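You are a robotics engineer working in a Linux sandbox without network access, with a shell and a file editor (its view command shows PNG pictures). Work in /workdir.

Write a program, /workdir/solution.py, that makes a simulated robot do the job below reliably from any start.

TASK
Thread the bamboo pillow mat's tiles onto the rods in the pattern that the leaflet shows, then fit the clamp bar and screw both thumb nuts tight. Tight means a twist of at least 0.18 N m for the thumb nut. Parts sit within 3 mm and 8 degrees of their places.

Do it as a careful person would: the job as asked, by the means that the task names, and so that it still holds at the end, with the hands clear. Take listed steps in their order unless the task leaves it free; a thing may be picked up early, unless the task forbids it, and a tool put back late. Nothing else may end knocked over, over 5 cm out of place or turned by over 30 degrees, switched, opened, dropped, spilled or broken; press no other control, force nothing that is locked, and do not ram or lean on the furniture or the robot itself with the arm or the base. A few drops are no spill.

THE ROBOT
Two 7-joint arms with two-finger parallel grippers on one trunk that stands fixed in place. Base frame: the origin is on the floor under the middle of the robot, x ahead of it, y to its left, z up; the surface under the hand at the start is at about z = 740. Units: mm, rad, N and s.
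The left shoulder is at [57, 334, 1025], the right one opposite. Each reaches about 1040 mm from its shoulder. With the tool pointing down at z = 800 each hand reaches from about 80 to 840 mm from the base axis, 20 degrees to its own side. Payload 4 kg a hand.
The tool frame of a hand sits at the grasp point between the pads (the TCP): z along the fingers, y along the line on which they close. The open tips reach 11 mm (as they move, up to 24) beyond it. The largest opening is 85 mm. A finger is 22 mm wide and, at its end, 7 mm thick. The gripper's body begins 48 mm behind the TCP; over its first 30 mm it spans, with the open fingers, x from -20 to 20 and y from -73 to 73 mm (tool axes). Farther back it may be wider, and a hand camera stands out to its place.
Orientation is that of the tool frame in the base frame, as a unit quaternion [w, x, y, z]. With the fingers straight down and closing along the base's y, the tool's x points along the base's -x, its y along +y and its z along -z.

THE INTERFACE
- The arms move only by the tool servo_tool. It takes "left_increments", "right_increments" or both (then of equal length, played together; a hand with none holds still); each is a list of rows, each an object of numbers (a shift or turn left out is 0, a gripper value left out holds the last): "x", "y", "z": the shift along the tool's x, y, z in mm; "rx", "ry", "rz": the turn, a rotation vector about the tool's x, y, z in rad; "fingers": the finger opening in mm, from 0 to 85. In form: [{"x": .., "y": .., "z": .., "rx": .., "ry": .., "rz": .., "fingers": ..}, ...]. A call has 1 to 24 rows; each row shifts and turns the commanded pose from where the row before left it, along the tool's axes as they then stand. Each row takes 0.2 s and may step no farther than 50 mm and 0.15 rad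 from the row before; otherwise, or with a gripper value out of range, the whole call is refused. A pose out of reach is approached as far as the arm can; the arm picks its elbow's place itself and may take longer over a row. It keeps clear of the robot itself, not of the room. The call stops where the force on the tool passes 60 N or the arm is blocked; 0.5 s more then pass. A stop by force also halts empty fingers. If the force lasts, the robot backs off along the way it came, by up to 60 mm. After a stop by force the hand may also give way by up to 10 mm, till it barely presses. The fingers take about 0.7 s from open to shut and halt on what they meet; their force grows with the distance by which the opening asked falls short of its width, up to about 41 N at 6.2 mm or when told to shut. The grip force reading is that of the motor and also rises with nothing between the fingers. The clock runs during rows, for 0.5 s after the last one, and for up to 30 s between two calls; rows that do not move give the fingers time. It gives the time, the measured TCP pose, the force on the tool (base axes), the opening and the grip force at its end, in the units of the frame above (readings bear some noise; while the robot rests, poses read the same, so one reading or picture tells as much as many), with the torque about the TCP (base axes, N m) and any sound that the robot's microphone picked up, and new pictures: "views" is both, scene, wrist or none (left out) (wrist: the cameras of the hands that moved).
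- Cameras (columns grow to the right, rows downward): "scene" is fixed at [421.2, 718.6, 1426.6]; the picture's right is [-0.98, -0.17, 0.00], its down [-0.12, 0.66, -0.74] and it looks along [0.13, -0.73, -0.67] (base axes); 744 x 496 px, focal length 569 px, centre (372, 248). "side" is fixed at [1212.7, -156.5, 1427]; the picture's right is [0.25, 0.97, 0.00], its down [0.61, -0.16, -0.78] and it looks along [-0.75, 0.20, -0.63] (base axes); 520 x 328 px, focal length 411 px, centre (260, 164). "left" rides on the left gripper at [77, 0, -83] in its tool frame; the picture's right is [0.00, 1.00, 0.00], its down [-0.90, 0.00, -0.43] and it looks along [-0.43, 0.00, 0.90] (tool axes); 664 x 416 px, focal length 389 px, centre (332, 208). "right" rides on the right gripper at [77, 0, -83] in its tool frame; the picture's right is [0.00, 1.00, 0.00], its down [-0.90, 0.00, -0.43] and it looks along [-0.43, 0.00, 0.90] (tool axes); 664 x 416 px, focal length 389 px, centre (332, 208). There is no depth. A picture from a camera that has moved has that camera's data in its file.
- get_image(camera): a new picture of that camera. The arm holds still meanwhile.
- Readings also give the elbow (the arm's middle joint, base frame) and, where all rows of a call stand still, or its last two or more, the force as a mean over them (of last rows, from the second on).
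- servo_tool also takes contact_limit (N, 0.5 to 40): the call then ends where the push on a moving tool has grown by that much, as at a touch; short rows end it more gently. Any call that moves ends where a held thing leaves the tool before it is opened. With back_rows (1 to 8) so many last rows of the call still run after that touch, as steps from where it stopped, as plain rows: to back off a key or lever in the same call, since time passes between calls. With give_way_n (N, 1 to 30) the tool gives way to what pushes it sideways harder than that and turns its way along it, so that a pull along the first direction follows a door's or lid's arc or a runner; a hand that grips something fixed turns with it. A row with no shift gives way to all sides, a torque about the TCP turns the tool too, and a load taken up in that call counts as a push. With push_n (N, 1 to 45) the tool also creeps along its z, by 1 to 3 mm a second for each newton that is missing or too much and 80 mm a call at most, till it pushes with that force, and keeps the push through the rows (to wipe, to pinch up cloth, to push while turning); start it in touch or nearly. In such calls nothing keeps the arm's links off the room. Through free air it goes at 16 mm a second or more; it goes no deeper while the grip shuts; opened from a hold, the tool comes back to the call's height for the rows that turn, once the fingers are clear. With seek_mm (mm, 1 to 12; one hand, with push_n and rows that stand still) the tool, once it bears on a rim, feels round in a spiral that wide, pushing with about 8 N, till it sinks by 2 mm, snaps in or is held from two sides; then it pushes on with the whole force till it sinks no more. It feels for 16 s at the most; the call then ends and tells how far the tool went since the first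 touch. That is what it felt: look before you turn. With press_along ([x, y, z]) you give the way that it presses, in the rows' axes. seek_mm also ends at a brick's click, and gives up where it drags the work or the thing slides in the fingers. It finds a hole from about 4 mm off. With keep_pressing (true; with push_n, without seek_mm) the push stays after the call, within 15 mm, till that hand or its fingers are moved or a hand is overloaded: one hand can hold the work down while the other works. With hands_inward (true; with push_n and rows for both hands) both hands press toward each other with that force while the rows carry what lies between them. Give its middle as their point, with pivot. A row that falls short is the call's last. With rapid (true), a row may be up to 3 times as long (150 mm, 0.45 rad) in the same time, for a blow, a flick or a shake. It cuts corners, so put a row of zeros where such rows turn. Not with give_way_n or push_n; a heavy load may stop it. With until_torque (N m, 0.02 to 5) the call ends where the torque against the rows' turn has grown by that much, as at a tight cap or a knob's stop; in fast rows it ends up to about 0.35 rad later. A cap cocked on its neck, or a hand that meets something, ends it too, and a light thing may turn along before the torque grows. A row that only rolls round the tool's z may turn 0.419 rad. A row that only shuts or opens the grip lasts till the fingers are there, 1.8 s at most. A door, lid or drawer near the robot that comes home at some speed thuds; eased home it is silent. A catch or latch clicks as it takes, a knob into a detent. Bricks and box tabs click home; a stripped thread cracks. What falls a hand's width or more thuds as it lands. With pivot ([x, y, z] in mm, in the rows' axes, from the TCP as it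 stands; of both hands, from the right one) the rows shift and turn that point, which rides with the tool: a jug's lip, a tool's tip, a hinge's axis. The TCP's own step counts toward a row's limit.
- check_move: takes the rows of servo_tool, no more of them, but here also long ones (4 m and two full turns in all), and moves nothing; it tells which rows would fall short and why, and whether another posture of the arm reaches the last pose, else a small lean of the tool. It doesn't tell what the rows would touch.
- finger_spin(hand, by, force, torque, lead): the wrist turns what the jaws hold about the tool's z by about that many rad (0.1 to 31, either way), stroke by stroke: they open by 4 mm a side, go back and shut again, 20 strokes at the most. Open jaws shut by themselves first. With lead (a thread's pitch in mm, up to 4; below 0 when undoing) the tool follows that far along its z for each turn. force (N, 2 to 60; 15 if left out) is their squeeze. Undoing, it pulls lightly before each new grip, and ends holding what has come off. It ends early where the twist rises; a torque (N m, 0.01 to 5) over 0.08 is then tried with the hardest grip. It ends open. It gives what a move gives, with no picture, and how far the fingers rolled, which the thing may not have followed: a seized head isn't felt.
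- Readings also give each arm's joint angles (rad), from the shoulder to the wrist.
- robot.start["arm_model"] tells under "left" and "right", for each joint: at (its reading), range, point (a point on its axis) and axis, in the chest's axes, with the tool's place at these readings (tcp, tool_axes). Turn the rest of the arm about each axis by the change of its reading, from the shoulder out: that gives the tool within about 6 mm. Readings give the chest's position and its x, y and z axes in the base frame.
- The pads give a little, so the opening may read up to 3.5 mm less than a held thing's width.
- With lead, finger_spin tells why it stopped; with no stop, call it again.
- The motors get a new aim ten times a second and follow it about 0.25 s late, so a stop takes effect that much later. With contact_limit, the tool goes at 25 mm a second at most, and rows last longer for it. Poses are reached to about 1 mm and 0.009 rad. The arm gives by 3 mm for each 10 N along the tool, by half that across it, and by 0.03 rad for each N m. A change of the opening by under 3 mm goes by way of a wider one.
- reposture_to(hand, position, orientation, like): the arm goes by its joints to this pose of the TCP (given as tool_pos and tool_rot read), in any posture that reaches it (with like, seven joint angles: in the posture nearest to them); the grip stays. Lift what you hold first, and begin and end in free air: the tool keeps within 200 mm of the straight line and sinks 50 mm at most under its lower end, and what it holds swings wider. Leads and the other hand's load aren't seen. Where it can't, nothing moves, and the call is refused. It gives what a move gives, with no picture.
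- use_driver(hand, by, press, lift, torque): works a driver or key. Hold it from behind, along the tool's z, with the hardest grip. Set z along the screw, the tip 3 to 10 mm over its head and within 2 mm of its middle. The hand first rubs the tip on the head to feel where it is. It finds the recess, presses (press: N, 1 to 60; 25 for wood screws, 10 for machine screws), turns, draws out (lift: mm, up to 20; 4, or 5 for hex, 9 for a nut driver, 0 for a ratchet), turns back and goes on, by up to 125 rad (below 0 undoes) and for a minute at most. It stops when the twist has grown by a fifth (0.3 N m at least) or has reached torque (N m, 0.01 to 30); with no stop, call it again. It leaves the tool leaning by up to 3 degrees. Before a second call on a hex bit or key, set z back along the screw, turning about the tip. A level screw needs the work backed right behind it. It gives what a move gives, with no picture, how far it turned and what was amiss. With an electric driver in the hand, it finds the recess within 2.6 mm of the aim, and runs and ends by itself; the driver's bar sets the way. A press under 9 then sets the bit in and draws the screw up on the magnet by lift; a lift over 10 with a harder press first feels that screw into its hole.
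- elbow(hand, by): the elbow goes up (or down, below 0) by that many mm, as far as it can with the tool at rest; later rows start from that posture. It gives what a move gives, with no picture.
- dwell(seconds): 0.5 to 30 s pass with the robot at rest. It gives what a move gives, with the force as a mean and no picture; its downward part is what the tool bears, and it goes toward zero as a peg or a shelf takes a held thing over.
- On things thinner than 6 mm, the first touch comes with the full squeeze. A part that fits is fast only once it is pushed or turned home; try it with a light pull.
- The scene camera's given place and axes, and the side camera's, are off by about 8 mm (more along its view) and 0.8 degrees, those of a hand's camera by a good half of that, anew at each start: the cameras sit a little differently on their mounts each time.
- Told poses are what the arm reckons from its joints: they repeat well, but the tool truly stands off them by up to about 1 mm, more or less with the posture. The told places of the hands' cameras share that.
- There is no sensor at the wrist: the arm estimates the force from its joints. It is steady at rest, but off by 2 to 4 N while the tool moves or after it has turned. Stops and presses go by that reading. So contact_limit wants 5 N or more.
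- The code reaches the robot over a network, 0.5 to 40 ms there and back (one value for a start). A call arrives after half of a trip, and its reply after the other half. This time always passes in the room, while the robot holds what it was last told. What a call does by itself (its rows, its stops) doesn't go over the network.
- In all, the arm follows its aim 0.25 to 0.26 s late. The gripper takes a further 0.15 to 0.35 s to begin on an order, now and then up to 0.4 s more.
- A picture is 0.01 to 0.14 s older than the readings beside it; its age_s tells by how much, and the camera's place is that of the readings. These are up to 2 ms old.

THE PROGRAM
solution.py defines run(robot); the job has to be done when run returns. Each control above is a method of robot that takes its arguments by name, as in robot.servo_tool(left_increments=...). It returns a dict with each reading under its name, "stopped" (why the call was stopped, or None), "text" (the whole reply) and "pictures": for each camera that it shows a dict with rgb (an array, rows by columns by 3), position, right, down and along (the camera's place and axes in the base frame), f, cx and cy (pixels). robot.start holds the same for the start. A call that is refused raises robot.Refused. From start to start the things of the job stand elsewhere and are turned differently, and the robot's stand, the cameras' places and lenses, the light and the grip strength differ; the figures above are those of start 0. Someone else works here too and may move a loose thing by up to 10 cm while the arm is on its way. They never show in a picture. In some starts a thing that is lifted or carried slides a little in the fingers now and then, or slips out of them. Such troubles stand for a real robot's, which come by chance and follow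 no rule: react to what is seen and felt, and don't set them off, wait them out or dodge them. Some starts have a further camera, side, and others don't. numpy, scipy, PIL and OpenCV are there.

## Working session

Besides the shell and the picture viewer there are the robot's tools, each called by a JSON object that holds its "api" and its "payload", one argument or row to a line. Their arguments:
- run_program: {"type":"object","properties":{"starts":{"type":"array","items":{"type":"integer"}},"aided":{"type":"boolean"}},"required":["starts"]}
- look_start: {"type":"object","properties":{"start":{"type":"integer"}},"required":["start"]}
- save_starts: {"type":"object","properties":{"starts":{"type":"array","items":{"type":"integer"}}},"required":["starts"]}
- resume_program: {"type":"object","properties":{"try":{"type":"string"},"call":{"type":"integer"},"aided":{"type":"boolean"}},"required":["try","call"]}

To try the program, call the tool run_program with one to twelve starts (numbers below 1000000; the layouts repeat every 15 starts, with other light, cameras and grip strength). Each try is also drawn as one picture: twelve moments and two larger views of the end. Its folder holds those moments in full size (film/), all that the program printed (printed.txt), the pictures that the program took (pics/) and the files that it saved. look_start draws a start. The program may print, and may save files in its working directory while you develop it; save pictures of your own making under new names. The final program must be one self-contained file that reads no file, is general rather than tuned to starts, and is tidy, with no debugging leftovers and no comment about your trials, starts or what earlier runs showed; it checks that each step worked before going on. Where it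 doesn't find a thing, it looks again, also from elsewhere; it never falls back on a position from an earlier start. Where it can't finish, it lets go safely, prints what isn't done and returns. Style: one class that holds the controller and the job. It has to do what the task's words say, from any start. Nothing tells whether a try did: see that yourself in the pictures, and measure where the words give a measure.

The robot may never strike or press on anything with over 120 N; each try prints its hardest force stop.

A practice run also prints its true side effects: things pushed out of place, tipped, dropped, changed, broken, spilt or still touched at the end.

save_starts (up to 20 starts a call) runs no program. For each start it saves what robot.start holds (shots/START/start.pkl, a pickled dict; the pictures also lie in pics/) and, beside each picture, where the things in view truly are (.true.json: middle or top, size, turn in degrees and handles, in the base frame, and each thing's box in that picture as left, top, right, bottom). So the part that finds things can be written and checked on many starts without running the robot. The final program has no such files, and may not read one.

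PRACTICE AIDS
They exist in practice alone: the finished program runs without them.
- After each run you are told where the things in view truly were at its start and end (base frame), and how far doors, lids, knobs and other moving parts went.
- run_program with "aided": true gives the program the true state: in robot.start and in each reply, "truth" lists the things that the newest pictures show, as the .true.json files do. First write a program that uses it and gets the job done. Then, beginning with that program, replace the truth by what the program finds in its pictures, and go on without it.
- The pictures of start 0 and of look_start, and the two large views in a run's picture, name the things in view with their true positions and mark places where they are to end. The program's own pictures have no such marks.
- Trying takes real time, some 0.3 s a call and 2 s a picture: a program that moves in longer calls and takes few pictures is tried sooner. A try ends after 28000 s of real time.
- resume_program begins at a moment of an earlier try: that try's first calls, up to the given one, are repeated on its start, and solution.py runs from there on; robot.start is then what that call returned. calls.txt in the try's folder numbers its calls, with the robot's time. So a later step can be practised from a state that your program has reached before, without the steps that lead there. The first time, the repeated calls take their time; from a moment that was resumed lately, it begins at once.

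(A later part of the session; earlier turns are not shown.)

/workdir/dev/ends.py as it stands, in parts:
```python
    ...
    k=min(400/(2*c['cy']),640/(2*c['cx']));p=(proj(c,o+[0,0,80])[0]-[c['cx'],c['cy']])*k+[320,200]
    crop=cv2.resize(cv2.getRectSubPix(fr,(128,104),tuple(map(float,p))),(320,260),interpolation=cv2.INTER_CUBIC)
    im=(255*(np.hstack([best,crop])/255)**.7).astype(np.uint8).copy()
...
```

{"api": "run_program", "payload": {
  "starts": [212,213,214,215,216,217,218,219,220,221,222,223]
}}

```text
start 212: the program ran to its end; ended at 1228 s after 560 calls; force stops 0; side effects: none; picture: runs/026_start212/film.png
truly, at the start (base frame, mm): threading block middle [513.0, -65.0, 820.0], turned -5.0 degrees; bamboo tile middle [640.0, -375.0, 755.0], turned -46.0 degrees; bamboo tile middle [694.0, -275.0, 755.0], turned 132.0 degrees; bamboo tile middle [802.0, 223.0, 755.0], turned 166.0 degrees; half tile middle [639.0, -225.0, 755.0], turned 67.0 degrees; bamboo tile middle [751.0, 0.0, 755.0], turned -68.0 degrees; bamboo tile middle [644.0, 204.0, 755.0], turned -78.0 degrees; bamboo tile middle [679.0, -179.0, 755.0], turned 92.0 degrees; half tile middle [561.0, 196.0, 755.0], turned 26.0 degrees; bamboo tile middle [776.0, 104.0, 755.0], turned 173.0 degrees; bamboo tile middle [468.0, -414.0, 755.0], turned 54.0 degrees; bamboo tile middle [638.0, -310.0, 755.0], turned -83.0 degrees; half tile middle [615.0, -179.0, 755.0], turned 136.0 degrees; bamboo tile middle [449.0, 69.0, 755.0], turned 88.0 degrees; bamboo tile middle [456.0, -276.0, 755.0], turned 14.0 degrees; bamboo tile middle [880.0, 221.0, 755.0], turned 12.0 degrees
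truly, at the end (base frame, mm): threading block middle [514.0, -65.0, 820.0], turned -5.0 degrees; bamboo tile middle [552.0, -68.0, 771.0], turned -4.0 degrees; bamboo tile middle [476.0, -61.0, 801.0], turned 175.0 degrees; bamboo tile middle [474.0, -61.0, 861.0], turned 175.0 degrees; half tile middle [592.0, -71.0, 771.0], turned -3.0 degrees; bamboo tile middle [502.0, -64.0, 831.0], turned -5.0 degrees; bamboo tile middle [527.0, -65.0, 801.0], turned -5.0 degrees; bamboo tile middle [450.0, -60.0, 831.0], turned -5.0 degrees; half tile middle [592.0, -71.0, 831.0], turned -5.0 degrees; bamboo tile middle [528.0, -66.0, 861.0], turned 175.0 degrees; bamboo tile middle [501.0, -63.0, 771.0], turned -6.0 degrees; bamboo tile middle [553.0, -68.0, 831.0], turned 175.0 degrees; half tile middle [436.0, -58.0, 801.0], turned 175.0 degrees; bamboo tile middle [579.0, -71.0, 801.0], turned 175.0 degrees; bamboo tile middle [449.0, -60.0, 771.0], turned -5.0 degrees; bamboo tile middle [579.0, -71.0, 861.0], turned -5.0 degrees
The mat is built and both nuts are tight.

start 213: the program ran to its end; ended at 1061 s after 475 calls; force stops 0; side effects: none; picture: runs/026_start213/film.png
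truly, at the start (base frame, mm): threading block middle [589.0, -62.0, 820.0], turned -171.0 degrees; bamboo tile middle [721.0, -336.0, 755.0], turned 17.0 degrees; bamboo tile middle [835.0, -266.0, 755.0], turned 42.0 degrees; bamboo tile middle [646.0, 133.0, 755.0], turned -177.0 degrees; half tile middle [669.0, 87.0, 755.0], turned -127.0 degrees; bamboo tile middle [798.0, 121.0, 755.0], turned -65.0 degrees; bamboo tile middle [559.0, 42.0, 755.0], turned 99.0 degrees; bamboo tile middle [614.0, -172.0, 755.0], turned -66.0 degrees; half tile middle [706.0, 164.0, 755.0], turned 86.0 degrees; bamboo tile middle [541.0, 253.0, 755.0], turned 166.0 degrees; bamboo tile middle [692.0, -212.0, 755.0], turned -113.0 degrees; bamboo tile middle [768.0, -216.0, 755.0], turned -42.0 degrees; half tile middle [542.0, -221.0, 755.0], turned -69.0 degrees; bamboo tile middle [477.0, 72.0, 755.0], turned -27.0 degrees; bamboo tile middle [500.0, -172.0, 755.0], turned 85.0 degrees; bamboo tile middle [866.0, 281.0, 755.0], turned -32.0 degrees
truly, at the end (base frame, mm): threading block middle [589.0, -62.0, 820.0], turned -171.0 degrees; bamboo tile middle [653.0, -53.0, 771.0], turned 8.0 degrees; bamboo tile middle [576.0, -64.0, 801.0], turned 8.0 degrees; bamboo tile middle [628.0, -56.0, 861.0], turned -171.0 degrees; half tile middle [512.0, -74.0, 831.0], turned -171.0 degrees; bamboo tile middle [602.0, -60.0, 831.0], turned 8.0 degrees; bamboo tile middle [627.0, -57.0, 801.0], turned 9.0 degrees; bamboo tile middle [551.0, -68.0, 771.0], turned 9.0 degrees; half tile middle [512.0, -74.0, 771.0], turned -171.0 degrees; bamboo tile middle [653.0, -52.0, 831.0], turned -171.0 degrees; bamboo tile middle [603.0, -60.0, 771.0], turned -169.0 degrees; bamboo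 tile middle [577.0, -64.0, 861.0], turned 9.0 degrees; half tile middle [666.0, -51.0, 801.0], turned -171.0 degrees; bamboo tile middle [550.0, -69.0, 831.0], turned 9.0 degrees; bamboo tile middle [525.0, -71.0, 801.0], turned -171.0 degrees; bamboo tile middle [525.0, -72.0, 861.0], turned 9.0 degrees
The mat is built and both nuts are tight.

start 214: the program ran to its end; ended at 1183 s after 531 calls; force stops 0; side effects: none; picture: runs/026_start214/film.png
truly, at the start (base frame, mm): threading block middle [550.0, 45.0, 820.0], turned -90.0 degrees; bamboo tile middle [464.0, 37.0, 755.0], turned 45.0 degrees; bamboo tile middle [662.0, -268.0, 755.0], turned -121.0 degrees; bamboo tile middle [674.0, 316.0, 755.0], turned -19.0 degrees; half tile middle [343.0, -183.0, 755.0], turned -105.0 degrees; bamboo tile middle [529.0, 269.0, 755.0], turned 53.0 degrees; bamboo tile middle [469.0, 374.0, 755.0], turned -74.0 degrees; bamboo tile middle [540.0, -263.0, 755.0], turned 146.0 degrees; half tile middle [472.0, 299.0, 755.0], turned -8.0 degrees; bamboo tile middle [669.0, 250.0, 755.0], turned 72.0 degrees; bamboo tile middle [592.0, -168.0, 755.0], turned -145.0 degrees; bamboo tile middle [415.0, -103.0, 755.0], turned 70.0 degrees; half tile middle [485.0, -159.0, 755.0], turned -155.0 degrees; bamboo tile middle [631.0, 198.0, 755.0], turned -178.0 degrees; bamboo tile middle [433.0, -22.0, 755.0], turned 141.0 degrees; bamboo tile middle [833.0, 288.0, 755.0], turned 15.0 degrees
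truly, at the end (base frame, mm): threading block middle [550.0, 45.0, 820.0], turned -90.0 degrees; bamboo tile middle [550.0, 83.0, 861.0], turned 89.0 degrees; bamboo tile middle [550.0, 58.0, 831.0], turned -91.0 degrees; bamboo tile middle [551.0, 111.0, 771.0], turned -91.0 degrees; half tile middle [550.0, -33.0, 831.0], turned -90.0 degrees; bamboo tile middle [550.0, 84.0, 801.0], turned -89.0 degrees; bamboo tile middle [550.0, 58.0, 771.0], turned -93.0 degrees; bamboo tile middle [551.0, 110.0, 831.0], turned -90.0 degrees; half tile middle [551.0, -32.0, 771.0], turned -91.0 degrees; bamboo tile middle [549.0, 32.0, 861.0], turned -90.0 degrees; bamboo tile middle [549.0, 32.0, 801.0], turned -90.0 degrees; bamboo tile middle [549.0, -20.0, 801.0], turned 90.0 degrees; half tile middle [550.0, 124.0, 861.0], turned -90.0 degrees; bamboo tile middle [550.0, 6.0, 771.0], turned 91.0 degrees; bamboo tile middle [549.0, 7.0, 831.0], turned 90.0 degrees; bamboo tile middle [549.0, -21.0, 861.0], turned -90.0 degrees
The mat is built and both nuts are tight.

start 215: the program ran to its end; ended at 1077 s after 503 calls; force stops 0; side effects: none; picture: runs/026_start215/film.png
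truly, at the start (base frame, mm): threading block middle [556.0, -28.0, 820.0], turned -87.0 degrees; bamboo tile middle [433.0, -95.0, 755.0], turned 24.0 degrees; bamboo tile middle [707.0, -193.0, 755.0], turned -59.0 degrees; bamboo tile middle [660.0, -49.0, 755.0], turned -100.0 degrees; half tile middle [406.0, -278.0, 755.0], turned -167.0 degrees; bamboo tile middle [571.0, 199.0, 755.0], turned -133.0 degrees; bamboo tile middle [750.0, 306.0, 755.0], turned -114.0 degrees; bamboo tile middle [486.0, -225.0, 755.0], turned -13.0 degrees; half tile middle [657.0, 212.0, 755.0], turned 12.0 degrees; bamboo tile middle [717.0, 54.0, 755.0], turned -161.0 degrees; bamboo tile middle [717.0, -22.0, 755.0], turned 159.0 degrees; bamboo tile middle [563.0, -317.0, 755.0], turned -107.0 degrees; half tile middle [465.0, -302.0, 755.0], turned 137.0 degrees; bamboo tile middle [644.0, 76.0, 755.0], turned 168.0 degrees; bamboo tile middle [484.0, -79.0, 755.0], turned -80.0 degrees; bamboo tile middle [642.0, 294.0, 755.0], turned -94.0 degrees
truly, at the end (base frame, mm): threading block middle [556.0, -28.0, 820.0], turned -87.0 degrees; bamboo tile middle [553.0, 36.0, 771.0], turned 93.0 degrees; bamboo tile middle [555.0, -15.0, 771.0], turned 92.0 degrees; bamboo tile middle [553.0, 37.0, 831.0], turned -88.0 degrees; half tile middle [559.0, -106.0, 771.0], turned -88.0 degrees; bamboo tile middle [554.0, 11.0, 801.0], turned 92.0 degrees; bamboo tile middle [554.0, -15.0, 831.0], turned 93.0 degrees; bamboo tile middle [558.0, -67.0, 771.0], turned 93.0 degrees; half tile middle [560.0, -107.0, 831.0], turned -88.0 degrees; bamboo tile middle [554.0, 11.0, 861.0], turned 92.0 degrees; bamboo tile middle [558.0, -94.0, 861.0], turned 93.0 degrees; bamboo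 tile middle [557.0, -68.0, 831.0], turned -88.0 degrees; half tile middle [552.0, 50.0, 801.0], turned -88.0 degrees; bamboo tile middle [559.0, -93.0, 801.0], turned 92.0 degrees; bamboo tile middle [556.0, -42.0, 861.0], turned -87.0 degrees; bamboo tile middle [557.0, -41.0, 801.0], turned -87.0 degrees
The mat is built and both nuts are tight.

start 216: the program ran to its end; ended at 1700 s after 956 calls; force stops 0; side effects: none; picture: runs/026_start216/film.png
truly, at the start (base frame, mm): threading block middle [726.0, 104.0, 820.0], turned 163.0 degrees; bamboo tile middle [584.0, -177.0, 755.0], turned -137.0 degrees; bamboo tile middle [596.0, 3.0, 755.0], turned 10.0 degrees; bamboo tile middle [832.0, 297.0, 755.0], turned 34.0 degrees; half tile middle [608.0, -93.0, 755.0], turned -67.0 degrees; bamboo tile middle [680.0, 230.0, 755.0], turned 142.0 degrees; bamboo tile middle [761.0, 251.0, 755.0], turned -171.0 degrees; bamboo tile middle [702.0, -140.0, 755.0], turned -7.0 degrees; half tile middle [563.0, 388.0, 755.0], turned 25.0 degrees; bamboo tile middle [460.0, 309.0, 755.0], turned 99.0 degrees; bamboo tile middle [795.0, -74.0, 755.0], turned 90.0 degrees; bamboo tile middle [706.0, -2.0, 755.0], turned 175.0 degrees; half tile middle [498.0, -103.0, 755.0], turned -8.0 degrees; bamboo tile middle [531.0, -46.0, 755.0], turned -3.0 degrees; bamboo tile middle [723.0, -82.0, 755.0], turned -71.0 degrees; bamboo tile middle [497.0, 222.0, 755.0], turned -158.0 degrees
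truly, at the end (base frame, mm): threading block middle [727.0, 105.0, 820.0], turned 162.0 degrees; bamboo tile middle [714.0, 109.0, 861.0], turned 162.0 degrees; bamboo tile middle [714.0, 109.0, 801.0], turned -16.0 degrees; bamboo tile middle [790.0, 86.0, 831.0], turned -17.0 degrees; half tile middle [802.0, 81.0, 861.0], turned -18.0 degrees; bamboo tile middle [740.0, 101.0, 771.0], turned 162.0 degrees; bamboo tile middle [765.0, 93.0, 801.0], turned 162.0 degrees; bamboo tile middle [764.0, 93.0, 861.0], turned -18.0 degrees; half tile middle [801.0, 81.0, 801.0], turned -21.0 degrees; bamboo tile middle [690.0, 117.0, 771.0], turned 162.0 degrees; bamboo tile middle [666.0, 125.0, 861.0], turned -18.0 degrees; bamboo tile middle [789.0, 85.0, 771.0], turned 162.0 degrees; half tile middle [652.0, 129.0, 831.0], turned -18.0 degrees; bamboo tile middle [664.0, 124.0, 801.0], turned -17.0 degrees; bamboo tile middle [690.0, 117.0, 831.0], turned -18.0 degrees; bamboo tile middle [739.0, 102.0, 831.0], turned 162.0 degrees
The mat is built and both nuts are tight.

start 217: the program ran to its end; ended at 1042 s after 498 calls; force stops 0; side effects: none; picture: runs/026_start217/film.png
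truly, at the start (base frame, mm): threading block middle [615.0, 77.0, 820.0], turned 89.0 degrees; bamboo tile middle [472.0, 199.0, 755.0], turned 11.0 degrees; bamboo tile middle [583.0, -141.0, 755.0], turned 167.0 degrees; bamboo tile middle [600.0, 311.0, 755.0], turned -59.0 degrees; half tile middle [772.0, 33.0, 755.0], turned 76.0 degrees; bamboo tile middle [618.0, 242.0, 755.0], turned 43.0 degrees; bamboo tile middle [531.0, 357.0, 755.0], turned 158.0 degrees; bamboo tile middle [729.0, -92.0, 755.0], turned -41.0 degrees; half tile middle [363.0, 419.0, 755.0], turned -18.0 degrees; bamboo tile middle [363.0, 150.0, 755.0], turned -70.0 degrees; bamboo tile middle [750.0, -202.0, 755.0], turned 52.0 degrees; bamboo tile middle [641.0, -269.0, 755.0], turned -167.0 degrees; half tile middle [509.0, 135.0, 755.0], turned -61.0 degrees; bamboo tile middle [508.0, -63.0, 755.0], turned -101.0 degrees; bamboo tile middle [660.0, 295.0, 755.0], turned 166.0 degrees; bamboo tile middle [454.0, 82.0, 755.0], turned -27.0 degrees
truly, at the end (base frame, mm): threading block middle [615.0, 77.0, 820.0], turned 89.0 degrees; bamboo tile middle [613.0, 11.0, 831.0], turned -91.0 degrees; bamboo tile middle [614.0, 63.0, 831.0], turned 88.0 degrees; bamboo tile middle [616.0, 142.0, 801.0], turned -89.0 degrees; half tile middle [614.0, -1.0, 861.0], turned 89.0 degrees; bamboo tile middle [615.0, 90.0, 801.0], turned -91.0 degrees; bamboo tile middle [615.0, 64.0, 771.0], turned 89.0 degrees; bamboo tile middle [615.0, 91.0, 861.0], turned 89.0 degrees; half tile middle [617.0, 155.0, 771.0], turned -92.0 degrees; bamboo tile middle [615.0, 116.0, 771.0], turned -91.0 degrees; bamboo tile middle [616.0, 141.0, 861.0], turned 89.0 degrees; bamboo tile middle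 [614.0, 38.0, 861.0], turned -91.0 degrees; half tile middle [616.0, 156.0, 831.0], turned -92.0 degrees; bamboo tile middle [615.0, 115.0, 831.0], turned -91.0 degrees; bamboo tile middle [613.0, 13.0, 771.0], turned 88.0 degrees; bamboo tile middle [614.0, 38.0, 801.0], turned -92.0 degrees
The mat is built and both nuts are tight.

start 218: the program ran to its end; ended at 1159 s after 515 calls; force stops 0; side effects: none; picture: runs/026_start218/film.png
truly, at the start (base frame, mm): threading block middle [581.0, 17.0, 820.0], turned -87.0 degrees; bamboo tile middle [508.0, -191.0, 755.0], turned 22.0 degrees; bamboo tile middle [662.0, -133.0, 755.0], turned 74.0 degrees; bamboo tile middle [494.0, 271.0, 755.0], turned -57.0 degrees; half tile middle [694.0, -7.0, 755.0], turned 18.0 degrees; bamboo tile middle [493.0, 104.0, 755.0], turned -40.0 degrees; bamboo tile middle [407.0, 96.0, 755.0], turned -88.0 degrees; bamboo tile middle [779.0, -253.0, 755.0], turned -159.0 degrees; half tile middle [608.0, 253.0, 755.0], turned -92.0 degrees; bamboo tile middle [671.0, 128.0, 755.0], turned -40.0 degrees; bamboo tile middle [477.0, -405.0, 755.0], turned 115.0 degrees; bamboo tile middle [524.0, -271.0, 755.0], turned -170.0 degrees; half tile middle [509.0, -58.0, 755.0], turned 99.0 degrees; bamboo tile middle [349.0, 63.0, 755.0], turned -127.0 degrees; bamboo tile middle [362.0, -36.0, 755.0], turned 22.0 degrees; bamboo tile middle [418.0, 10.0, 755.0], turned -5.0 degrees
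truly, at the end (base frame, mm): threading block middle [580.0, 17.0, 820.0], turned -87.0 degrees; bamboo tile middle [582.0, -48.0, 801.0], turned 93.0 degrees; bamboo tile middle [580.0, 4.0, 801.0], turned 93.0 degrees; bamboo tile middle [582.0, -22.0, 771.0], turned -87.0 degrees; half tile middle [583.0, -61.0, 831.0], turned 92.0 degrees; bamboo tile middle [582.0, -47.0, 861.0], turned -87.0 degrees; bamboo tile middle [579.0, 30.0, 771.0], turned -87.0 degrees; bamboo tile middle [580.0, 4.0, 861.0], turned -87.0 degrees; half tile middle [576.0, 96.0, 801.0], turned -85.0 degrees; bamboo tile middle [577.0, 82.0, 771.0], turned -87.0 degrees; bamboo tile middle [579.0, 30.0, 831.0], turned -87.0 degrees; bamboo tile middle [577.0, 81.0, 831.0], turned -87.0 degrees; half tile middle [576.0, 95.0, 861.0], turned -87.0 degrees; bamboo tile middle [578.0, 56.0, 861.0], turned -87.0 degrees; bamboo tile middle [581.0, -21.0, 831.0], turned 93.0 degrees; bamboo tile middle [578.0, 57.0, 801.0], turned -87.0 degrees
The mat is built and both nuts are tight.

start 219: the program ran to its end; ended at 1185 s after 518 calls; force stops 0; side effects: none; picture: runs/026_start219/film.png
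truly, at the start (base frame, mm): threading block middle [643.0, 7.0, 820.0], turned -93.0 degrees; bamboo tile middle [505.0, 37.0, 755.0], turned 163.0 degrees; bamboo tile middle [824.0, -174.0, 755.0], turned -109.0 degrees; bamboo tile middle [528.0, 195.0, 755.0], turned -164.0 degrees; half tile middle [569.0, -117.0, 755.0], turned 85.0 degrees; bamboo tile middle [930.0, 287.0, 755.0], turned 117.0 degrees; bamboo tile middle [633.0, 242.0, 755.0], turned 150.0 degrees; bamboo tile middle [674.0, -182.0, 755.0], turned 177.0 degrees; half tile middle [430.0, 13.0, 755.0], turned 18.0 degrees; bamboo tile middle [643.0, 333.0, 755.0], turned -31.0 degrees; bamboo tile middle [423.0, -149.0, 755.0], turned 55.0 degrees; bamboo tile middle [832.0, -70.0, 755.0], turned 142.0 degrees; half tile middle [689.0, -355.0, 755.0], turned 27.0 degrees; bamboo tile middle [796.0, 60.0, 755.0], turned -141.0 degrees; bamboo tile middle [502.0, -41.0, 755.0], turned 166.0 degrees; bamboo tile middle [791.0, 187.0, 755.0], turned -106.0 degrees
truly, at the end (base frame, mm): threading block middle [643.0, 6.0, 820.0], turned -93.0 degrees; bamboo tile middle [646.0, 71.0, 831.0], turned 87.0 degrees; bamboo tile middle [643.0, -7.0, 801.0], turned -93.0 degrees; bamboo tile middle [641.0, -33.0, 831.0], turned 87.0 degrees; half tile middle [639.0, -72.0, 831.0], turned 87.0 degrees; bamboo tile middle [640.0, -59.0, 861.0], turned 87.0 degrees; bamboo tile middle [644.0, 20.0, 771.0], turned 87.0 degrees; bamboo tile middle [641.0, -33.0, 771.0], turned -93.0 degrees; half tile middle [647.0, 85.0, 801.0], turned -93.0 degrees; bamboo tile middle [647.0, 71.0, 771.0], turned -93.0 degrees; bamboo tile middle [645.0, 45.0, 801.0], turned 88.0 degrees; bamboo tile middle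 [642.0, -7.0, 861.0], turned 87.0 degrees; half tile middle [639.0, -72.0, 771.0], turned 86.0 degrees; bamboo tile middle [645.0, 45.0, 861.0], turned -93.0 degrees; bamboo tile middle [640.0, -59.0, 801.0], turned -93.0 degrees; bamboo tile middle [644.0, 19.0, 831.0], turned 87.0 degrees
The mat is built and both nuts are tight.

start 220: the program ran to its end; ended at 1086 s after 509 calls; force stops 0; side effects: none; picture: runs/026_start220/film.png
truly, at the start (base frame, mm): threading block middle [549.0, 2.0, 820.0], turned -98.0 degrees; bamboo tile middle [765.0, -341.0, 755.0], turned 140.0 degrees; bamboo tile middle [405.0, -31.0, 755.0], turned 115.0 degrees; bamboo tile middle [384.0, 293.0, 755.0], turned 12.0 degrees; half tile middle [612.0, -184.0, 755.0], turned 116.0 degrees; bamboo tile middle [309.0, 150.0, 755.0], turned 35.0 degrees; bamboo tile middle [753.0, 254.0, 755.0], turned -135.0 degrees; bamboo tile middle [614.0, -339.0, 755.0], turned 99.0 degrees; half tile middle [611.0, 213.0, 755.0], turned 112.0 degrees; bamboo tile middle [462.0, 219.0, 755.0], turned -160.0 degrees; bamboo tile middle [507.0, -231.0, 755.0], turned 105.0 degrees; bamboo tile middle [692.0, -184.0, 755.0], turned 65.0 degrees; half tile middle [537.0, -140.0, 755.0], turned -151.0 degrees; bamboo tile middle [604.0, 282.0, 755.0], turned 130.0 degrees; bamboo tile middle [344.0, -101.0, 755.0], turned 25.0 degrees; bamboo tile middle [496.0, 160.0, 755.0], turned -121.0 degrees
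truly, at the end (base frame, mm): threading block middle [549.0, 3.0, 820.0], turned -98.0 degrees; bamboo tile middle [547.0, -10.0, 861.0], turned -98.0 degrees; bamboo tile middle [551.0, 16.0, 771.0], turned 82.0 degrees; bamboo tile middle [558.0, 66.0, 831.0], turned -97.0 degrees; half tile middle [540.0, -74.0, 771.0], turned -97.0 degrees; bamboo tile middle [547.0, -10.0, 801.0], turned 82.0 degrees; bamboo tile middle [541.0, -61.0, 861.0], turned 82.0 degrees; bamboo tile middle [554.0, 41.0, 861.0], turned 82.0 degrees; half tile middle [538.0, -75.0, 831.0], turned 82.0 degrees; bamboo tile middle [543.0, -36.0, 831.0], turned 82.0 degrees; bamboo tile middle [555.0, 41.0, 801.0], turned 82.0 degrees; bamboo tile middle [544.0, -36.0, 771.0], turned 82.0 degrees; half tile middle [559.0, 80.0, 861.0], turned -98.0 degrees; bamboo tile middle [540.0, -62.0, 801.0], turned 82.0 degrees; bamboo tile middle [557.0, 66.0, 771.0], turned 83.0 degrees; bamboo tile middle [551.0, 15.0, 831.0], turned -98.0 degrees
The mat is built and both nuts are tight.

start 221: the program ran to its end; ended at 1081 s after 506 calls; force stops 0; side effects: none; picture: runs/026_start221/film.png
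truly, at the start (base frame, mm): threading block middle [403.0, 28.0, 820.0], turned -159.0 degrees; bamboo tile middle [674.0, 81.0, 755.0], turned 5.0 degrees; bamboo tile middle [445.0, -245.0, 755.0], turned 42.0 degrees; bamboo tile middle [604.0, 263.0, 755.0], turned 49.0 degrees; half tile middle [578.0, -7.0, 755.0], turned -128.0 degrees; bamboo tile middle [408.0, 203.0, 755.0], turned 122.0 degrees; bamboo tile middle [448.0, 382.0, 755.0], turned -88.0 degrees; bamboo tile middle [619.0, -219.0, 755.0], turned -139.0 degrees; half tile middle [385.0, 361.0, 755.0], turned 145.0 degrees; bamboo tile middle [727.0, 409.0, 755.0], turned -79.0 degrees; bamboo tile middle [779.0, -125.0, 755.0], turned 115.0 degrees; bamboo tile middle [801.0, -201.0, 755.0], turned 103.0 degrees; half tile middle [569.0, -56.0, 755.0], turned -179.0 degrees; bamboo tile middle [412.0, 146.0, 755.0], turned 156.0 degrees; bamboo tile middle [597.0, 44.0, 755.0], turned -145.0 degrees; bamboo tile middle [704.0, -68.0, 755.0], turned -172.0 degrees
truly, at the end (base frame, mm): threading block middle [403.0, 28.0, 820.0], turned -160.0 degrees; bamboo tile middle [464.0, 51.0, 771.0], turned 21.0 degrees; bamboo tile middle [391.0, 24.0, 801.0], turned 19.0 degrees; bamboo tile middle [367.0, 15.0, 831.0], turned 19.0 degrees; half tile middle [330.0, 1.0, 831.0], turned -160.0 degrees; bamboo tile middle [415.0, 34.0, 771.0], turned -160.0 degrees; bamboo tile middle [439.0, 42.0, 801.0], turned 21.0 degrees; bamboo tile middle [342.0, 6.0, 801.0], turned -160.0 degrees; half tile middle [329.0, 1.0, 771.0], turned -160.0 degrees; bamboo tile middle [440.0, 42.0, 861.0], turned 21.0 degrees; bamboo tile middle [341.0, 5.0, 861.0], turned -161.0 degrees; bamboo tile middle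 [391.0, 24.0, 861.0], turned -160.0 degrees; half tile middle [476.0, 56.0, 861.0], turned -160.0 degrees; bamboo tile middle [366.0, 15.0, 771.0], turned -160.0 degrees; bamboo tile middle [463.0, 51.0, 831.0], turned -160.0 degrees; bamboo tile middle [415.0, 33.0, 831.0], turned -160.0 degrees
The mat is built and both nuts are tight.

start 222: the program ran to its end; ended at 1239 s after 589 calls; force stops 0; side effects: none; picture: runs/026_start222/film.png
truly, at the start (base frame, mm): threading block middle [681.0, 36.0, 820.0], turned -91.0 degrees; bamboo tile middle [876.0, -144.0, 755.0], turned -160.0 degrees; bamboo tile middle [503.0, -260.0, 755.0], turned 134.0 degrees; bamboo tile middle [661.0, 370.0, 755.0], turned 150.0 degrees; half tile middle [555.0, -150.0, 755.0], turned -165.0 degrees; bamboo tile middle [562.0, 67.0, 755.0], turned 73.0 degrees; bamboo tile middle [762.0, 327.0, 755.0], turned -65.0 degrees; bamboo tile middle [604.0, -200.0, 755.0], turned 47.0 degrees; half tile middle [761.0, 228.0, 755.0], turned -168.0 degrees; bamboo tile middle [498.0, 106.0, 755.0], turned -5.0 degrees; bamboo tile middle [581.0, -24.0, 755.0], turned -171.0 degrees; bamboo tile middle [876.0, 61.0, 755.0], turned -18.0 degrees; half tile middle [751.0, -103.0, 755.0], turned -11.0 degrees; bamboo tile middle [557.0, 226.0, 755.0], turned 164.0 degrees; bamboo tile middle [570.0, -88.0, 755.0], turned -110.0 degrees; bamboo tile middle [447.0, 295.0, 755.0], turned -18.0 degrees
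truly, at the end (base frame, mm): threading block middle [680.0, 36.0, 820.0], turned -91.0 degrees; bamboo tile middle [679.0, 24.0, 861.0], turned -91.0 degrees; bamboo tile middle [678.0, -29.0, 861.0], turned -91.0 degrees; bamboo tile middle [679.0, -3.0, 771.0], turned 89.0 degrees; half tile middle [679.0, -43.0, 771.0], turned -91.0 degrees; bamboo tile middle [681.0, 75.0, 801.0], turned 89.0 degrees; bamboo tile middle [679.0, 23.0, 801.0], turned -91.0 degrees; bamboo tile middle [679.0, -30.0, 801.0], turned 89.0 degrees; half tile middle [678.0, -43.0, 831.0], turned 89.0 degrees; bamboo tile middle [681.0, 101.0, 831.0], turned -91.0 degrees; bamboo tile middle [680.0, 49.0, 831.0], turned 89.0 degrees; bamboo tile middle [680.0, 75.0, 861.0], turned -91.0 degrees; half tile middle [681.0, 114.0, 861.0], turned 89.0 degrees; bamboo tile middle [681.0, 101.0, 771.0], turned 87.0 degrees; bamboo tile middle [679.0, -4.0, 831.0], turned -91.0 degrees; bamboo tile middle [680.0, 49.0, 771.0], turned 89.0 degrees
The mat is built and both nuts are tight.

start 223: the program ran to its end; ended at 1143 s after 499 calls; force stops 0; side effects: none; picture: runs/026_start223/film.png
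truly, at the start (base frame, mm): threading block middle [535.0, -213.0, 820.0], turned -91.0 degrees; bamboo tile middle [426.0, -467.0, 755.0], turned -31.0 degrees; bamboo tile middle [664.0, -290.0, 755.0], turned 162.0 degrees; bamboo tile middle [430.0, -27.0, 755.0], turned -19.0 degrees; half tile middle [413.0, -137.0, 755.0], turned -40.0 degrees; bamboo tile middle [587.0, 148.0, 755.0], turned 57.0 degrees; bamboo tile middle [671.0, 48.0, 755.0], turned -52.0 degrees; bamboo tile middle [354.0, -118.0, 755.0], turned -170.0 degrees; half tile middle [381.0, 142.0, 755.0], turned -129.0 degrees; bamboo tile middle [759.0, 194.0, 755.0], turned 141.0 degrees; bamboo tile middle [390.0, -78.0, 755.0], turned 1.0 degrees; bamboo tile middle [676.0, -347.0, 755.0], turned -162.0 degrees; half tile middle [421.0, -271.0, 755.0], turned -169.0 degrees; bamboo tile middle [698.0, -142.0, 755.0], turned -101.0 degrees; bamboo tile middle [654.0, -213.0, 755.0], turned 120.0 degrees; bamboo tile middle [569.0, 21.0, 755.0], turned 159.0 degrees
truly, at the end (base frame, mm): threading block middle [535.0, -212.0, 820.0], turned -91.0 degrees; bamboo tile middle [535.0, -251.0, 771.0], turned 89.0 degrees; bamboo tile middle [536.0, -200.0, 771.0], turned -92.0 degrees; bamboo tile middle [534.0, -251.0, 831.0], turned 89.0 degrees; half tile middle [537.0, -133.0, 801.0], turned 89.0 degrees; bamboo tile middle [536.0, -200.0, 831.0], turned 89.0 degrees; bamboo tile middle [535.0, -277.0, 861.0], turned -91.0 degrees; bamboo tile middle [535.0, -278.0, 801.0], turned -91.0 degrees; half tile middle [537.0, -134.0, 861.0], turned -91.0 degrees; bamboo tile middle [535.0, -225.0, 861.0], turned 89.0 degrees; bamboo tile middle [535.0, -225.0, 801.0], turned 89.0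 degrees; bamboo tile middle [537.0, -147.0, 771.0], turned -91.0 degrees; half tile middle [533.0, -291.0, 831.0], turned 88.0 degrees; bamboo tile middle [537.0, -147.0, 831.0], turned -91.0 degrees; bamboo tile middle [537.0, -174.0, 861.0], turned -91.0 degrees; bamboo tile middle [536.0, -173.0, 801.0], turned -92.0 degrees
The mat is built and both nuts are tight.
```

```bash
cd /workdir && sed -i 's/cv2.getRectSubPix(fr,(128,104),tuple(map(float,p)))/cv2.getRectSubPix(fr,(180,146),(float(p[0]),float(p[1])-8))/' dev/ends.py && python3 dev/ends.py 026; python3 - <<'E'
import glob,re,collections
for d in sorted(glob.glob('/workdir/runs/026*')):
    L=open(d+'/calls.txt').read().splitlines()
    print(d[-3:],len(L),collections.Counter(l.split()[3] for l in L), open(d+'/printed.txt').read().strip()[:100])
E
ls runs/026_start216/film
```

```text
212 560 Counter({'servo_tool': 461, 'get_image': 99}) The mat is built and both nuts are tight.
213 475 Counter({'servo_tool': 380, 'get_image': 95}) The mat is built and both nuts are tight.
214 531 Counter({'servo_tool': 422, 'get_image': 108, 'reposture_to': 1}) The mat is built and both nuts are tight.
215 503 Counter({'servo_tool': 405, 'get_image': 98}) The mat is built and both nuts are tight.
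216 956 Counter({'servo_tool': 831, 'get_image': 125}) The mat is built and both nuts are tight.
217 498 Counter({'servo_tool': 403, 'get_image': 95}) The mat is built and both nuts are tight.
218 515 Counter({'servo_tool': 413, 'get_image': 102}) The mat is built and both nuts are tight.
219 518 Counter({'servo_tool': 413, 'get_image': 105}) The mat is built and both nuts are tight.
220 509 Counter({'servo_tool': 410, 'get_image': 99}) The mat is built and both nuts are tight.
221 506 Counter({'servo_tool': 408, 'get_image': 98}) The mat is built and both nuts are tight.
222 589 Counter({'servo_tool': 479, 'get_image': 109, 'reposture_to': 1}) The mat is built and both nuts are tight.
223 499 Counter({'servo_tool': 400, 'get_image': 99}) The mat is built and both nuts are tight.
00_0s.png
01_52s.png
02_106s.png
03_173s.png
04_277s.png
05_391s.png
06_609s.png
07_798s.png
08_986s.png
09_1222s.png
10_1434s.png
11_1700s.png
```

View /workdir/v/a.png

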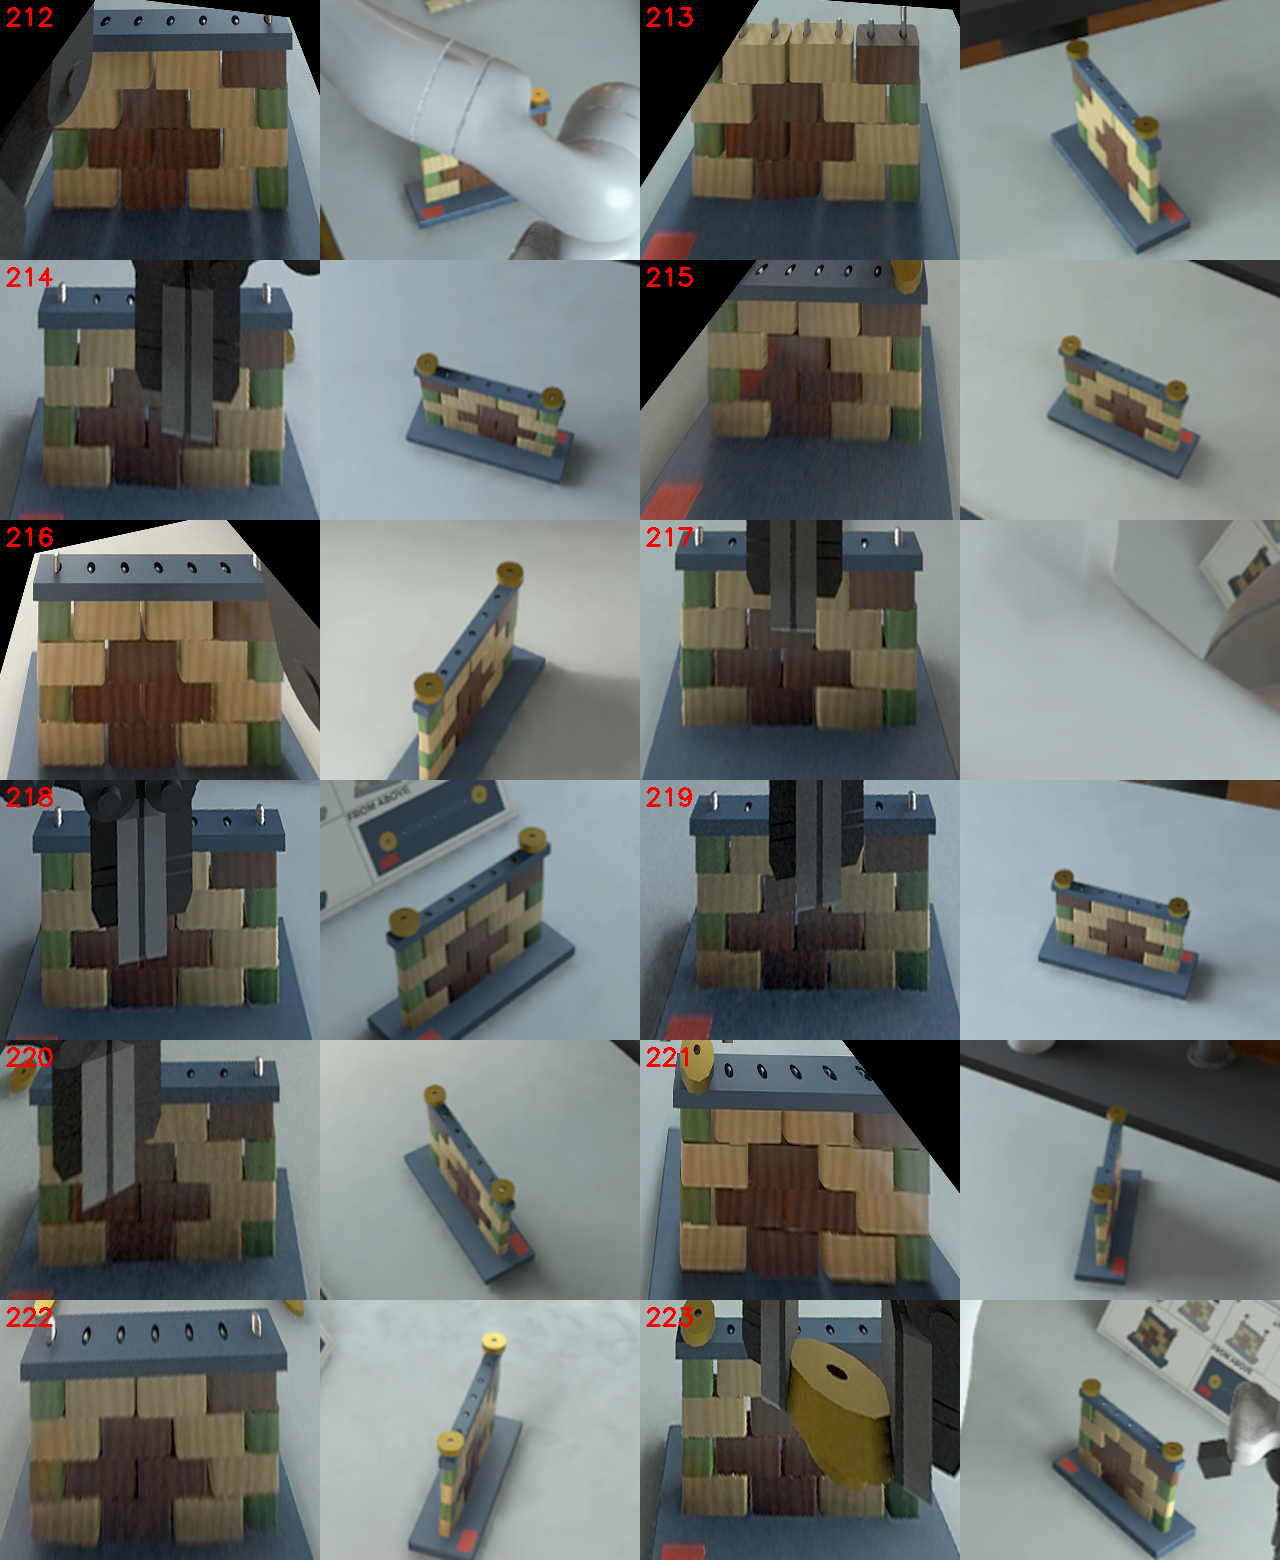

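```bash
cd /workdir && python3 - <<'E'
import cv2,numpy as np,glob,json
rows=[]
for s in (212,217):
    fs=sorted(glob.glob(f'runs/026_start{s}/pics/*.png'),key=lambda f:int(f.split('/')[-1].split('_')[0]))
    print(fs[-3:])
    rows.append(np.hstack([cv2.resize(cv2.imread(f),(498,312)) for f in fs[-2:]]))
cv2.imwrite('v/a.png',(255*(np.vstack(rows)/255)**.7).astype(np.uint8))
for s in (216,222):
    L=[l.split() for l in open(f'runs/026_start{s}/calls.txt')]
    g=[(int(l[0]),float(l[1])) for l in L if l[3]=='get_image']
    fs=sorted(glob.glob(f'runs/026_start{s}/pics/*.json'),key=lambda f:int(f.split('/')[-1].split('_')[0]))
    fs=[f for f in fs if not f.split('/')[-1].startswith('000')]
    print(s,len(g),len(fs))
    prev=0
    for (n,t),f in zip(g,fs):
        c=json.load(open(f))
        if t>(800 if s==216 else 1000) : print(n,t,n-prev,f.split('/')[-1],np.round(c['position']).astype(int))
        prev=n
E
```

```text
['runs/026_start212/pics/580_left.png', 'runs/026_start212/pics/588_left.png', 'runs/026_start212/pics/598_left.png']
['runs/026_start217/pics/496_left.png', 'runs/026_start217/pics/524_left.png', 'runs/026_start217/pics/538_left.png']
216 125 125
381 801.1 7 430_left.json [ 821   91 1055]
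388 813.3 7 437_left.json [ 820   92 1055]
395 826.1 7 444_left.json [ 821   91 1054]
402 838.4 7 451_left.json [ 822   92 1056]
409 850.4 7 459_left.json [ 821   91 1055]
416 862.5 7 466_left.json [ 821   92 1054]
423 874.6 7 473_left.json [ 821   91 1054]
430 885.9 7 481_left.json [ 821   91 1055]
437 897.3 7 488_left.json [ 821   91 1054]
444 909.1 7 495_left.json [ 821   91 1055]
474 948.5 30 526_right.json [ 819 -288  923]
478 956.9 4 530_right.json [ 684  157 1054]
485 977.1 7 537_left.json [ 601  184 1027]
493 997.5 8 546_left.json [ 602  184 1029]
501 1018.7 8 554_left.json [ 603  184 1029]
509 1040.7 8 563_left.json [ 603  183 1028]
517 1061.4 8 571_left.json [ 602  184 1027]
525 1082.1 8 579_left.json [ 603  184 1028]
533 1102.7 8 588_left.json [ 602  183 1028]
541 1123.2 8 596_left.json [ 604  184 1028]
549 1144.0 8 604_left.json [ 602  184 1027]
595 1192.4 46 651_left.json [ 604  184 1028]
603 1213.0 8 659_left.json [ 603  184 1029]
611 1233.6 8 668_left.json [ 602  184 1028]
629 1253.3 18 686_left.json [ 823   91 1055]
666 1294.6 37 724_left.json [ 601  184 1028]
712 1342.6 46 770_left.json [ 603  185 1027]
720 1363.7 8 779_left.json [ 602  184 1028]
728 1384.3 8 787_left.json [ 602  184 1028]
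774 1433.7 46 834_left.json [ 604  184 1028]
782 1454.2 8 842_left.json [ 603  184 1028]
790 1474.9 8 850_left.json [ 604  186 1029]
834 1520.0 44 895_left.json [ 604  185 1028]
842 1541.2 8 903_left.json [ 604  185 1029]
850 1562.2 8 911_left.json [ 604  185 1028]
894 1607.2 44 956_left.json [ 604  185 1029]
902 1628.1 8 964_left.json [ 603  185 1028]
910 1648.8 8 972_left.json [ 604  185 1028]
222 109 109
464 1012.7 7 515_right.json [ 663   14 1042]
471 1026.5 7 523_right.json [ 664   14 1043]
478 1040.2 7 530_right.json [ 664   14 1043]
485 1054.0 7 537_right.json [ 663   14 1042]
492 1067.8 7 544_right.json [ 664   14 1043]
499 1081.5 7 552_right.json [ 665   15 1042]
506 1095.3 7 559_right.json [ 665   14 1044]
513 1109.0 7 566_right.json [ 664   14 1042]
520 1122.7 7 573_right.json [ 664   15 1042]
527 1136.4 7 581_right.json [ 664   14 1043]
534 1149.9 7 588_right.json [ 664   15 1042]
541 1163.4 7 595_right.json [ 664   14 1042]
548 1177.4 7 602_right.json [ 664   14 1043]
572 1208.9 24 627_left.json [ 642  181 1028]
582 1228.0 10 637_right.json [ 667   14 1043]
```

View /workdir/v/a.png

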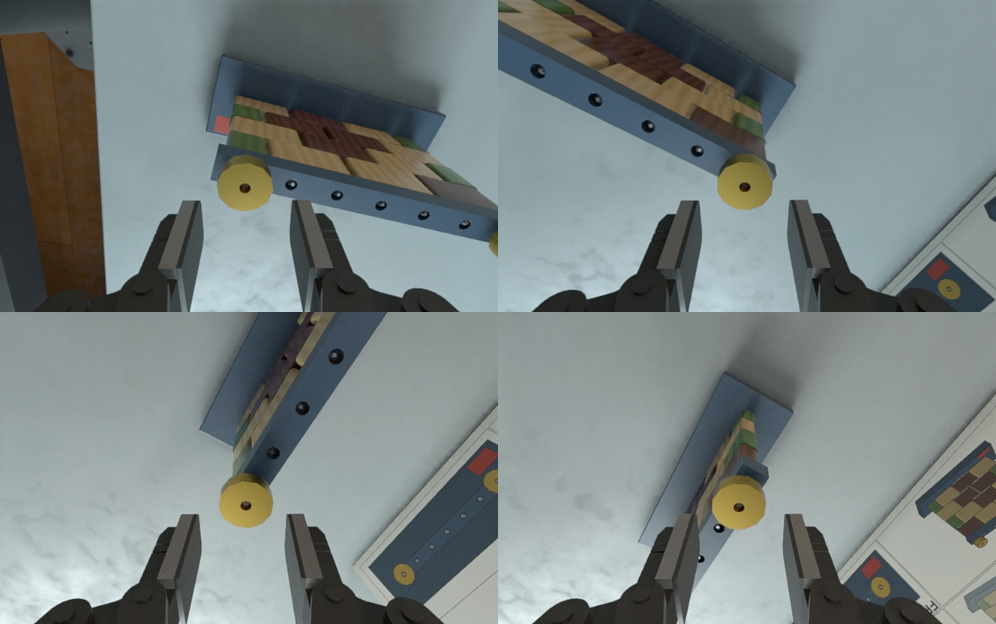

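```bash
cd /workdir && python3 - <<'E'
import cv2,numpy as np,glob,json
names='537 546 554 563 571 579 588 596 604 651 659 668 724 770 779 787 834 842 850 895 903 911 956 964 972'.split()
def proj(c,P):
    d=P-np.array(c['position']);z=d@c['along']
    return np.stack([d@c['right']/z*c['f']+c['cx'],d@c['down']/z*c['f']+c['cy']],-1)
ims=[]
for n in names:
    f=f'runs/026_start216/pics/{n}_left'
    im=cv2.imread(f+'.png')
    h=cv2.cvtColor(im,cv2.COLOR_BGR2HSV)
    m=((h[...,0]>17)&(h[...,0]<32)&(h[...,1]>150)).astype(np.uint8)
    k,lab,st,cen=cv2.connectedComponentsWithStats(m)
    i=min((i for i in range(1,k) if st[i,4]>1000),key=lambda i:abs(cen[i]-[332,250]).sum())
    crop=cv2.resize(cv2.getRectSubPix(im,(120,120),tuple(map(float,cen[i]))),(240,240),interpolation=cv2.INTER_CUBIC)
    cv2.putText(crop,n,(5,20),0,.6,(0,0,255),2);ims.append(crop)
cv2.imwrite('v/a.png',np.vstack([np.hstack(ims[i:i+5]) for i in range(0,25,5)]))
E
grep -n "TWIST_\|WRIST_GIVE\|NUT_START\|^LEAD\|^PLAY" solution.py | head -8; cat dev/p3_dev.py | head -120; cat build.py
```

```text
688:PLAY = 10.0                         # how much wider than a part the fingers open
697:LEAD = 0.8                          # the pitch of the nuts' thread
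698:NUT_START = 153.0                   # the height over the table at which a nut meets its thread
699:TWIST_WANTED = 0.4                  # N m
700:TWIST_LEAST = 0.27                  # N m: the 0.18 asked for, and a margin for the readings' noise
701:WRIST_GIVE = 0.03                   # rad for each N m
1226:        lift = NUT_START if slot.kind == "nut" else slot.z
1605:                              for height in (ROD_TOPS.max() + 3, NUT_START - 5))


# ================================================================ development only
import pickle, time, traceback, os
np.set_printoptions(suppress=True, precision=1, linewidth=200)
LOG = open('log.txt', 'w')
SHOTS = []
VERBOSE = [False]
LIMIT = 9000


def log(*a):
    print(f'[{Proxy.n}]', *a, file=LOG, flush=True)


class Proxy:
    n = 0

    def __init__(self, robot):
        self.r, self.start, self.Refused = robot, robot.start, robot.Refused

    def __getattr__(self, name):
        def call(**kw):
            Proxy.n += 1
            out = getattr(self.r, name)(**kw)
            if out.get('stopped'):
                log('   STOPPED', out['stopped'].replace('stopped in ', '').split(';')[0][:90])
            extra = {k: v for k, v in out.items() if k not in ('t', 'text', 'pictures', 'stopped', 'truth') and not k.startswith(('left_', 'right_', 'chest', 'taken', 'stop')) and 'joints allow' not in k}
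            if extra:
                log('   extra', name, extra)
            return out
        return call


def show(v):
    if isinstance(v, np.ndarray) and v.shape == (4, 4):
        return f'<{v[0,3]:.1f} {v[1,3]:.1f} {v[2,3]:.1f} y{np.degrees(yaw_of(v)):.1f}>'
    if isinstance(v, Record):
        if hasattr(v, 'shoulder'): return v.name[0].upper()
        if hasattr(v, 'done'): return v.kind + ':' + v.name
        if hasattr(v, 'rgb') or hasattr(v, 'picture'): return 'pic'
        return '{' + ' '.join(f'{k}={show(x)}' for k, x in vars(v).items() if k not in ('matches', 'held', 'home')) + '}'
    if isinstance(v, (float, np.floating)): return f'{v:.2f}'
    if callable(v): return 'f'
    if isinstance(v, list): return str([show(x) for x in v])
    return str(v)


_fit = fit
LAST = []


def fit(*a, **k):
    LAST.append(_fit(*a, **k))
    del LAST[:-80]
    return LAST[-1]


class Dev(MatBuilder):
    def state(self):
        return {k: v for k, v in vars(self).items() if k not in ('robot', 'readings')}

    def shoot(self, arm):
        shot = super().shoot(arm)
        SHOTS.append(dict(n=Proxy.n, tag=[f.name for f in traceback.extract_stack()[-6:-1] if f.name not in ('wrapped', 'look')][-1], name=arm.name, tool=shot.tool, width=shot.width, state=pickle.dumps(self.state())))
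        return shot

    def servo(self, arm, rows, aim, **options):
        t = time.time()
        ok = super().servo(arm, rows, aim, **options)
        m = self.measured(arm)
        e, r = place_of(m) - place_of(aim), rotation_of(m @ inv(aim))
        q = self.reading(arm, 'joint angles')
        if (not ok and not self.readings['stopped']) or (ok and norm(e) > 3) or min(q[1], q[5]) < 0:
            log('   off', arm.name, ok, show(m), e, 1000 * r, q)
        if VERBOSE[0] and (arm.load or len(rows) == 1):
            log('    .', len(rows), list(options), show(m), 'e', e, 'F', self.reading(arm, 'contact_force'), 'Tz', self.reading(arm, 'wrist_torque')[2], 'w', self.reading(arm, 'width'), 'g', self.reading(arm, 'grip_force'), 'q7', q[6], 't', self.readings['t'], f'real {time.time() - t:.0f}')
        if time.time() - T0 > LIMIT:
            raise SystemError('real time is up')
        return ok

    def start_nut(self, arm, slot):
        VERBOSE[0] = True
        ok = super().start_nut(arm, slot)
        log('  start_nut ->', ok)
        return ok

    def load_height(self, arm):
        h = super().load_height(arm)
        if arm.load.kind == 'nut':
            log('   nut height', round(h, 1))
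        return h

    def measure_nut(self, arm, slot):
        at = super().measure_nut(arm, slot)
        f = max(LAST[-3:], key=lambda f: f.score)
        log('  NUT', place_of(inv(arm.block) @ f.pose) if f.score > 0.55 else None, round(f.score, 2), 'real', round(time.time() - T0))
        return at

    def calibrate_cameras(self, shots):
        seen = super().calibrate_cameras(shots)
        log('calib', len(shots), ''.join(n[0] for n in seen), *[f'{place_of(a.mount)}{1000 * rotation_of(a.mount)}' for a in self.arms])
        return seen

    def measure_load(self, arm, view):
        before = arm.load.held
        LAST.clear()
        ok = super().measure_load(arm, view)
        d = inv(before) @ arm.load.held
        log('  load', ok, 'score', f'{LAST[0].score:.2f} {max(f.score for f in LAST):.2f}', 'moved', place_of(d), (1000 * rotation_of(d)).round(), 'y', round(arm.load.held[1, 3], 1), 'w', self.reading(arm, 'width'))
        return ok

    def measure_block(self, arm, view):
        before = arm.block
        ok = super().measure_block(arm, view)
        log('  block', ok, round(LAST[-1].score, 2), len(LAST[-1].matches.points), 'moved', place_of(inv(before) @ arm.block), show(arm.block))
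        return ok

    def feel(self, arm, poses, *a, **k):
        ok = super().feel(arm, poses, *a, **k)
"""build.py final | dev [resume_state.pkl] [experiment.py]"""
import sys,os
s=open('dev/p1_vision.py').read()+open('dev/p2_job.py').read()
if sys.argv[1]=='dev':
    res=[os.path.abspath(a) for a in sys.argv[2:] if a.endswith('.pkl')]
    s+=open('dev/p3_dev.py').read()+f'\nRESUME = {res[0] if res else None!r}\n'
    for a in sys.argv[2:]:
        if a.endswith('.py'): s+=open(a).read()
open('solution.py','w').write(s);compile(s,'solution.py','exec')
```

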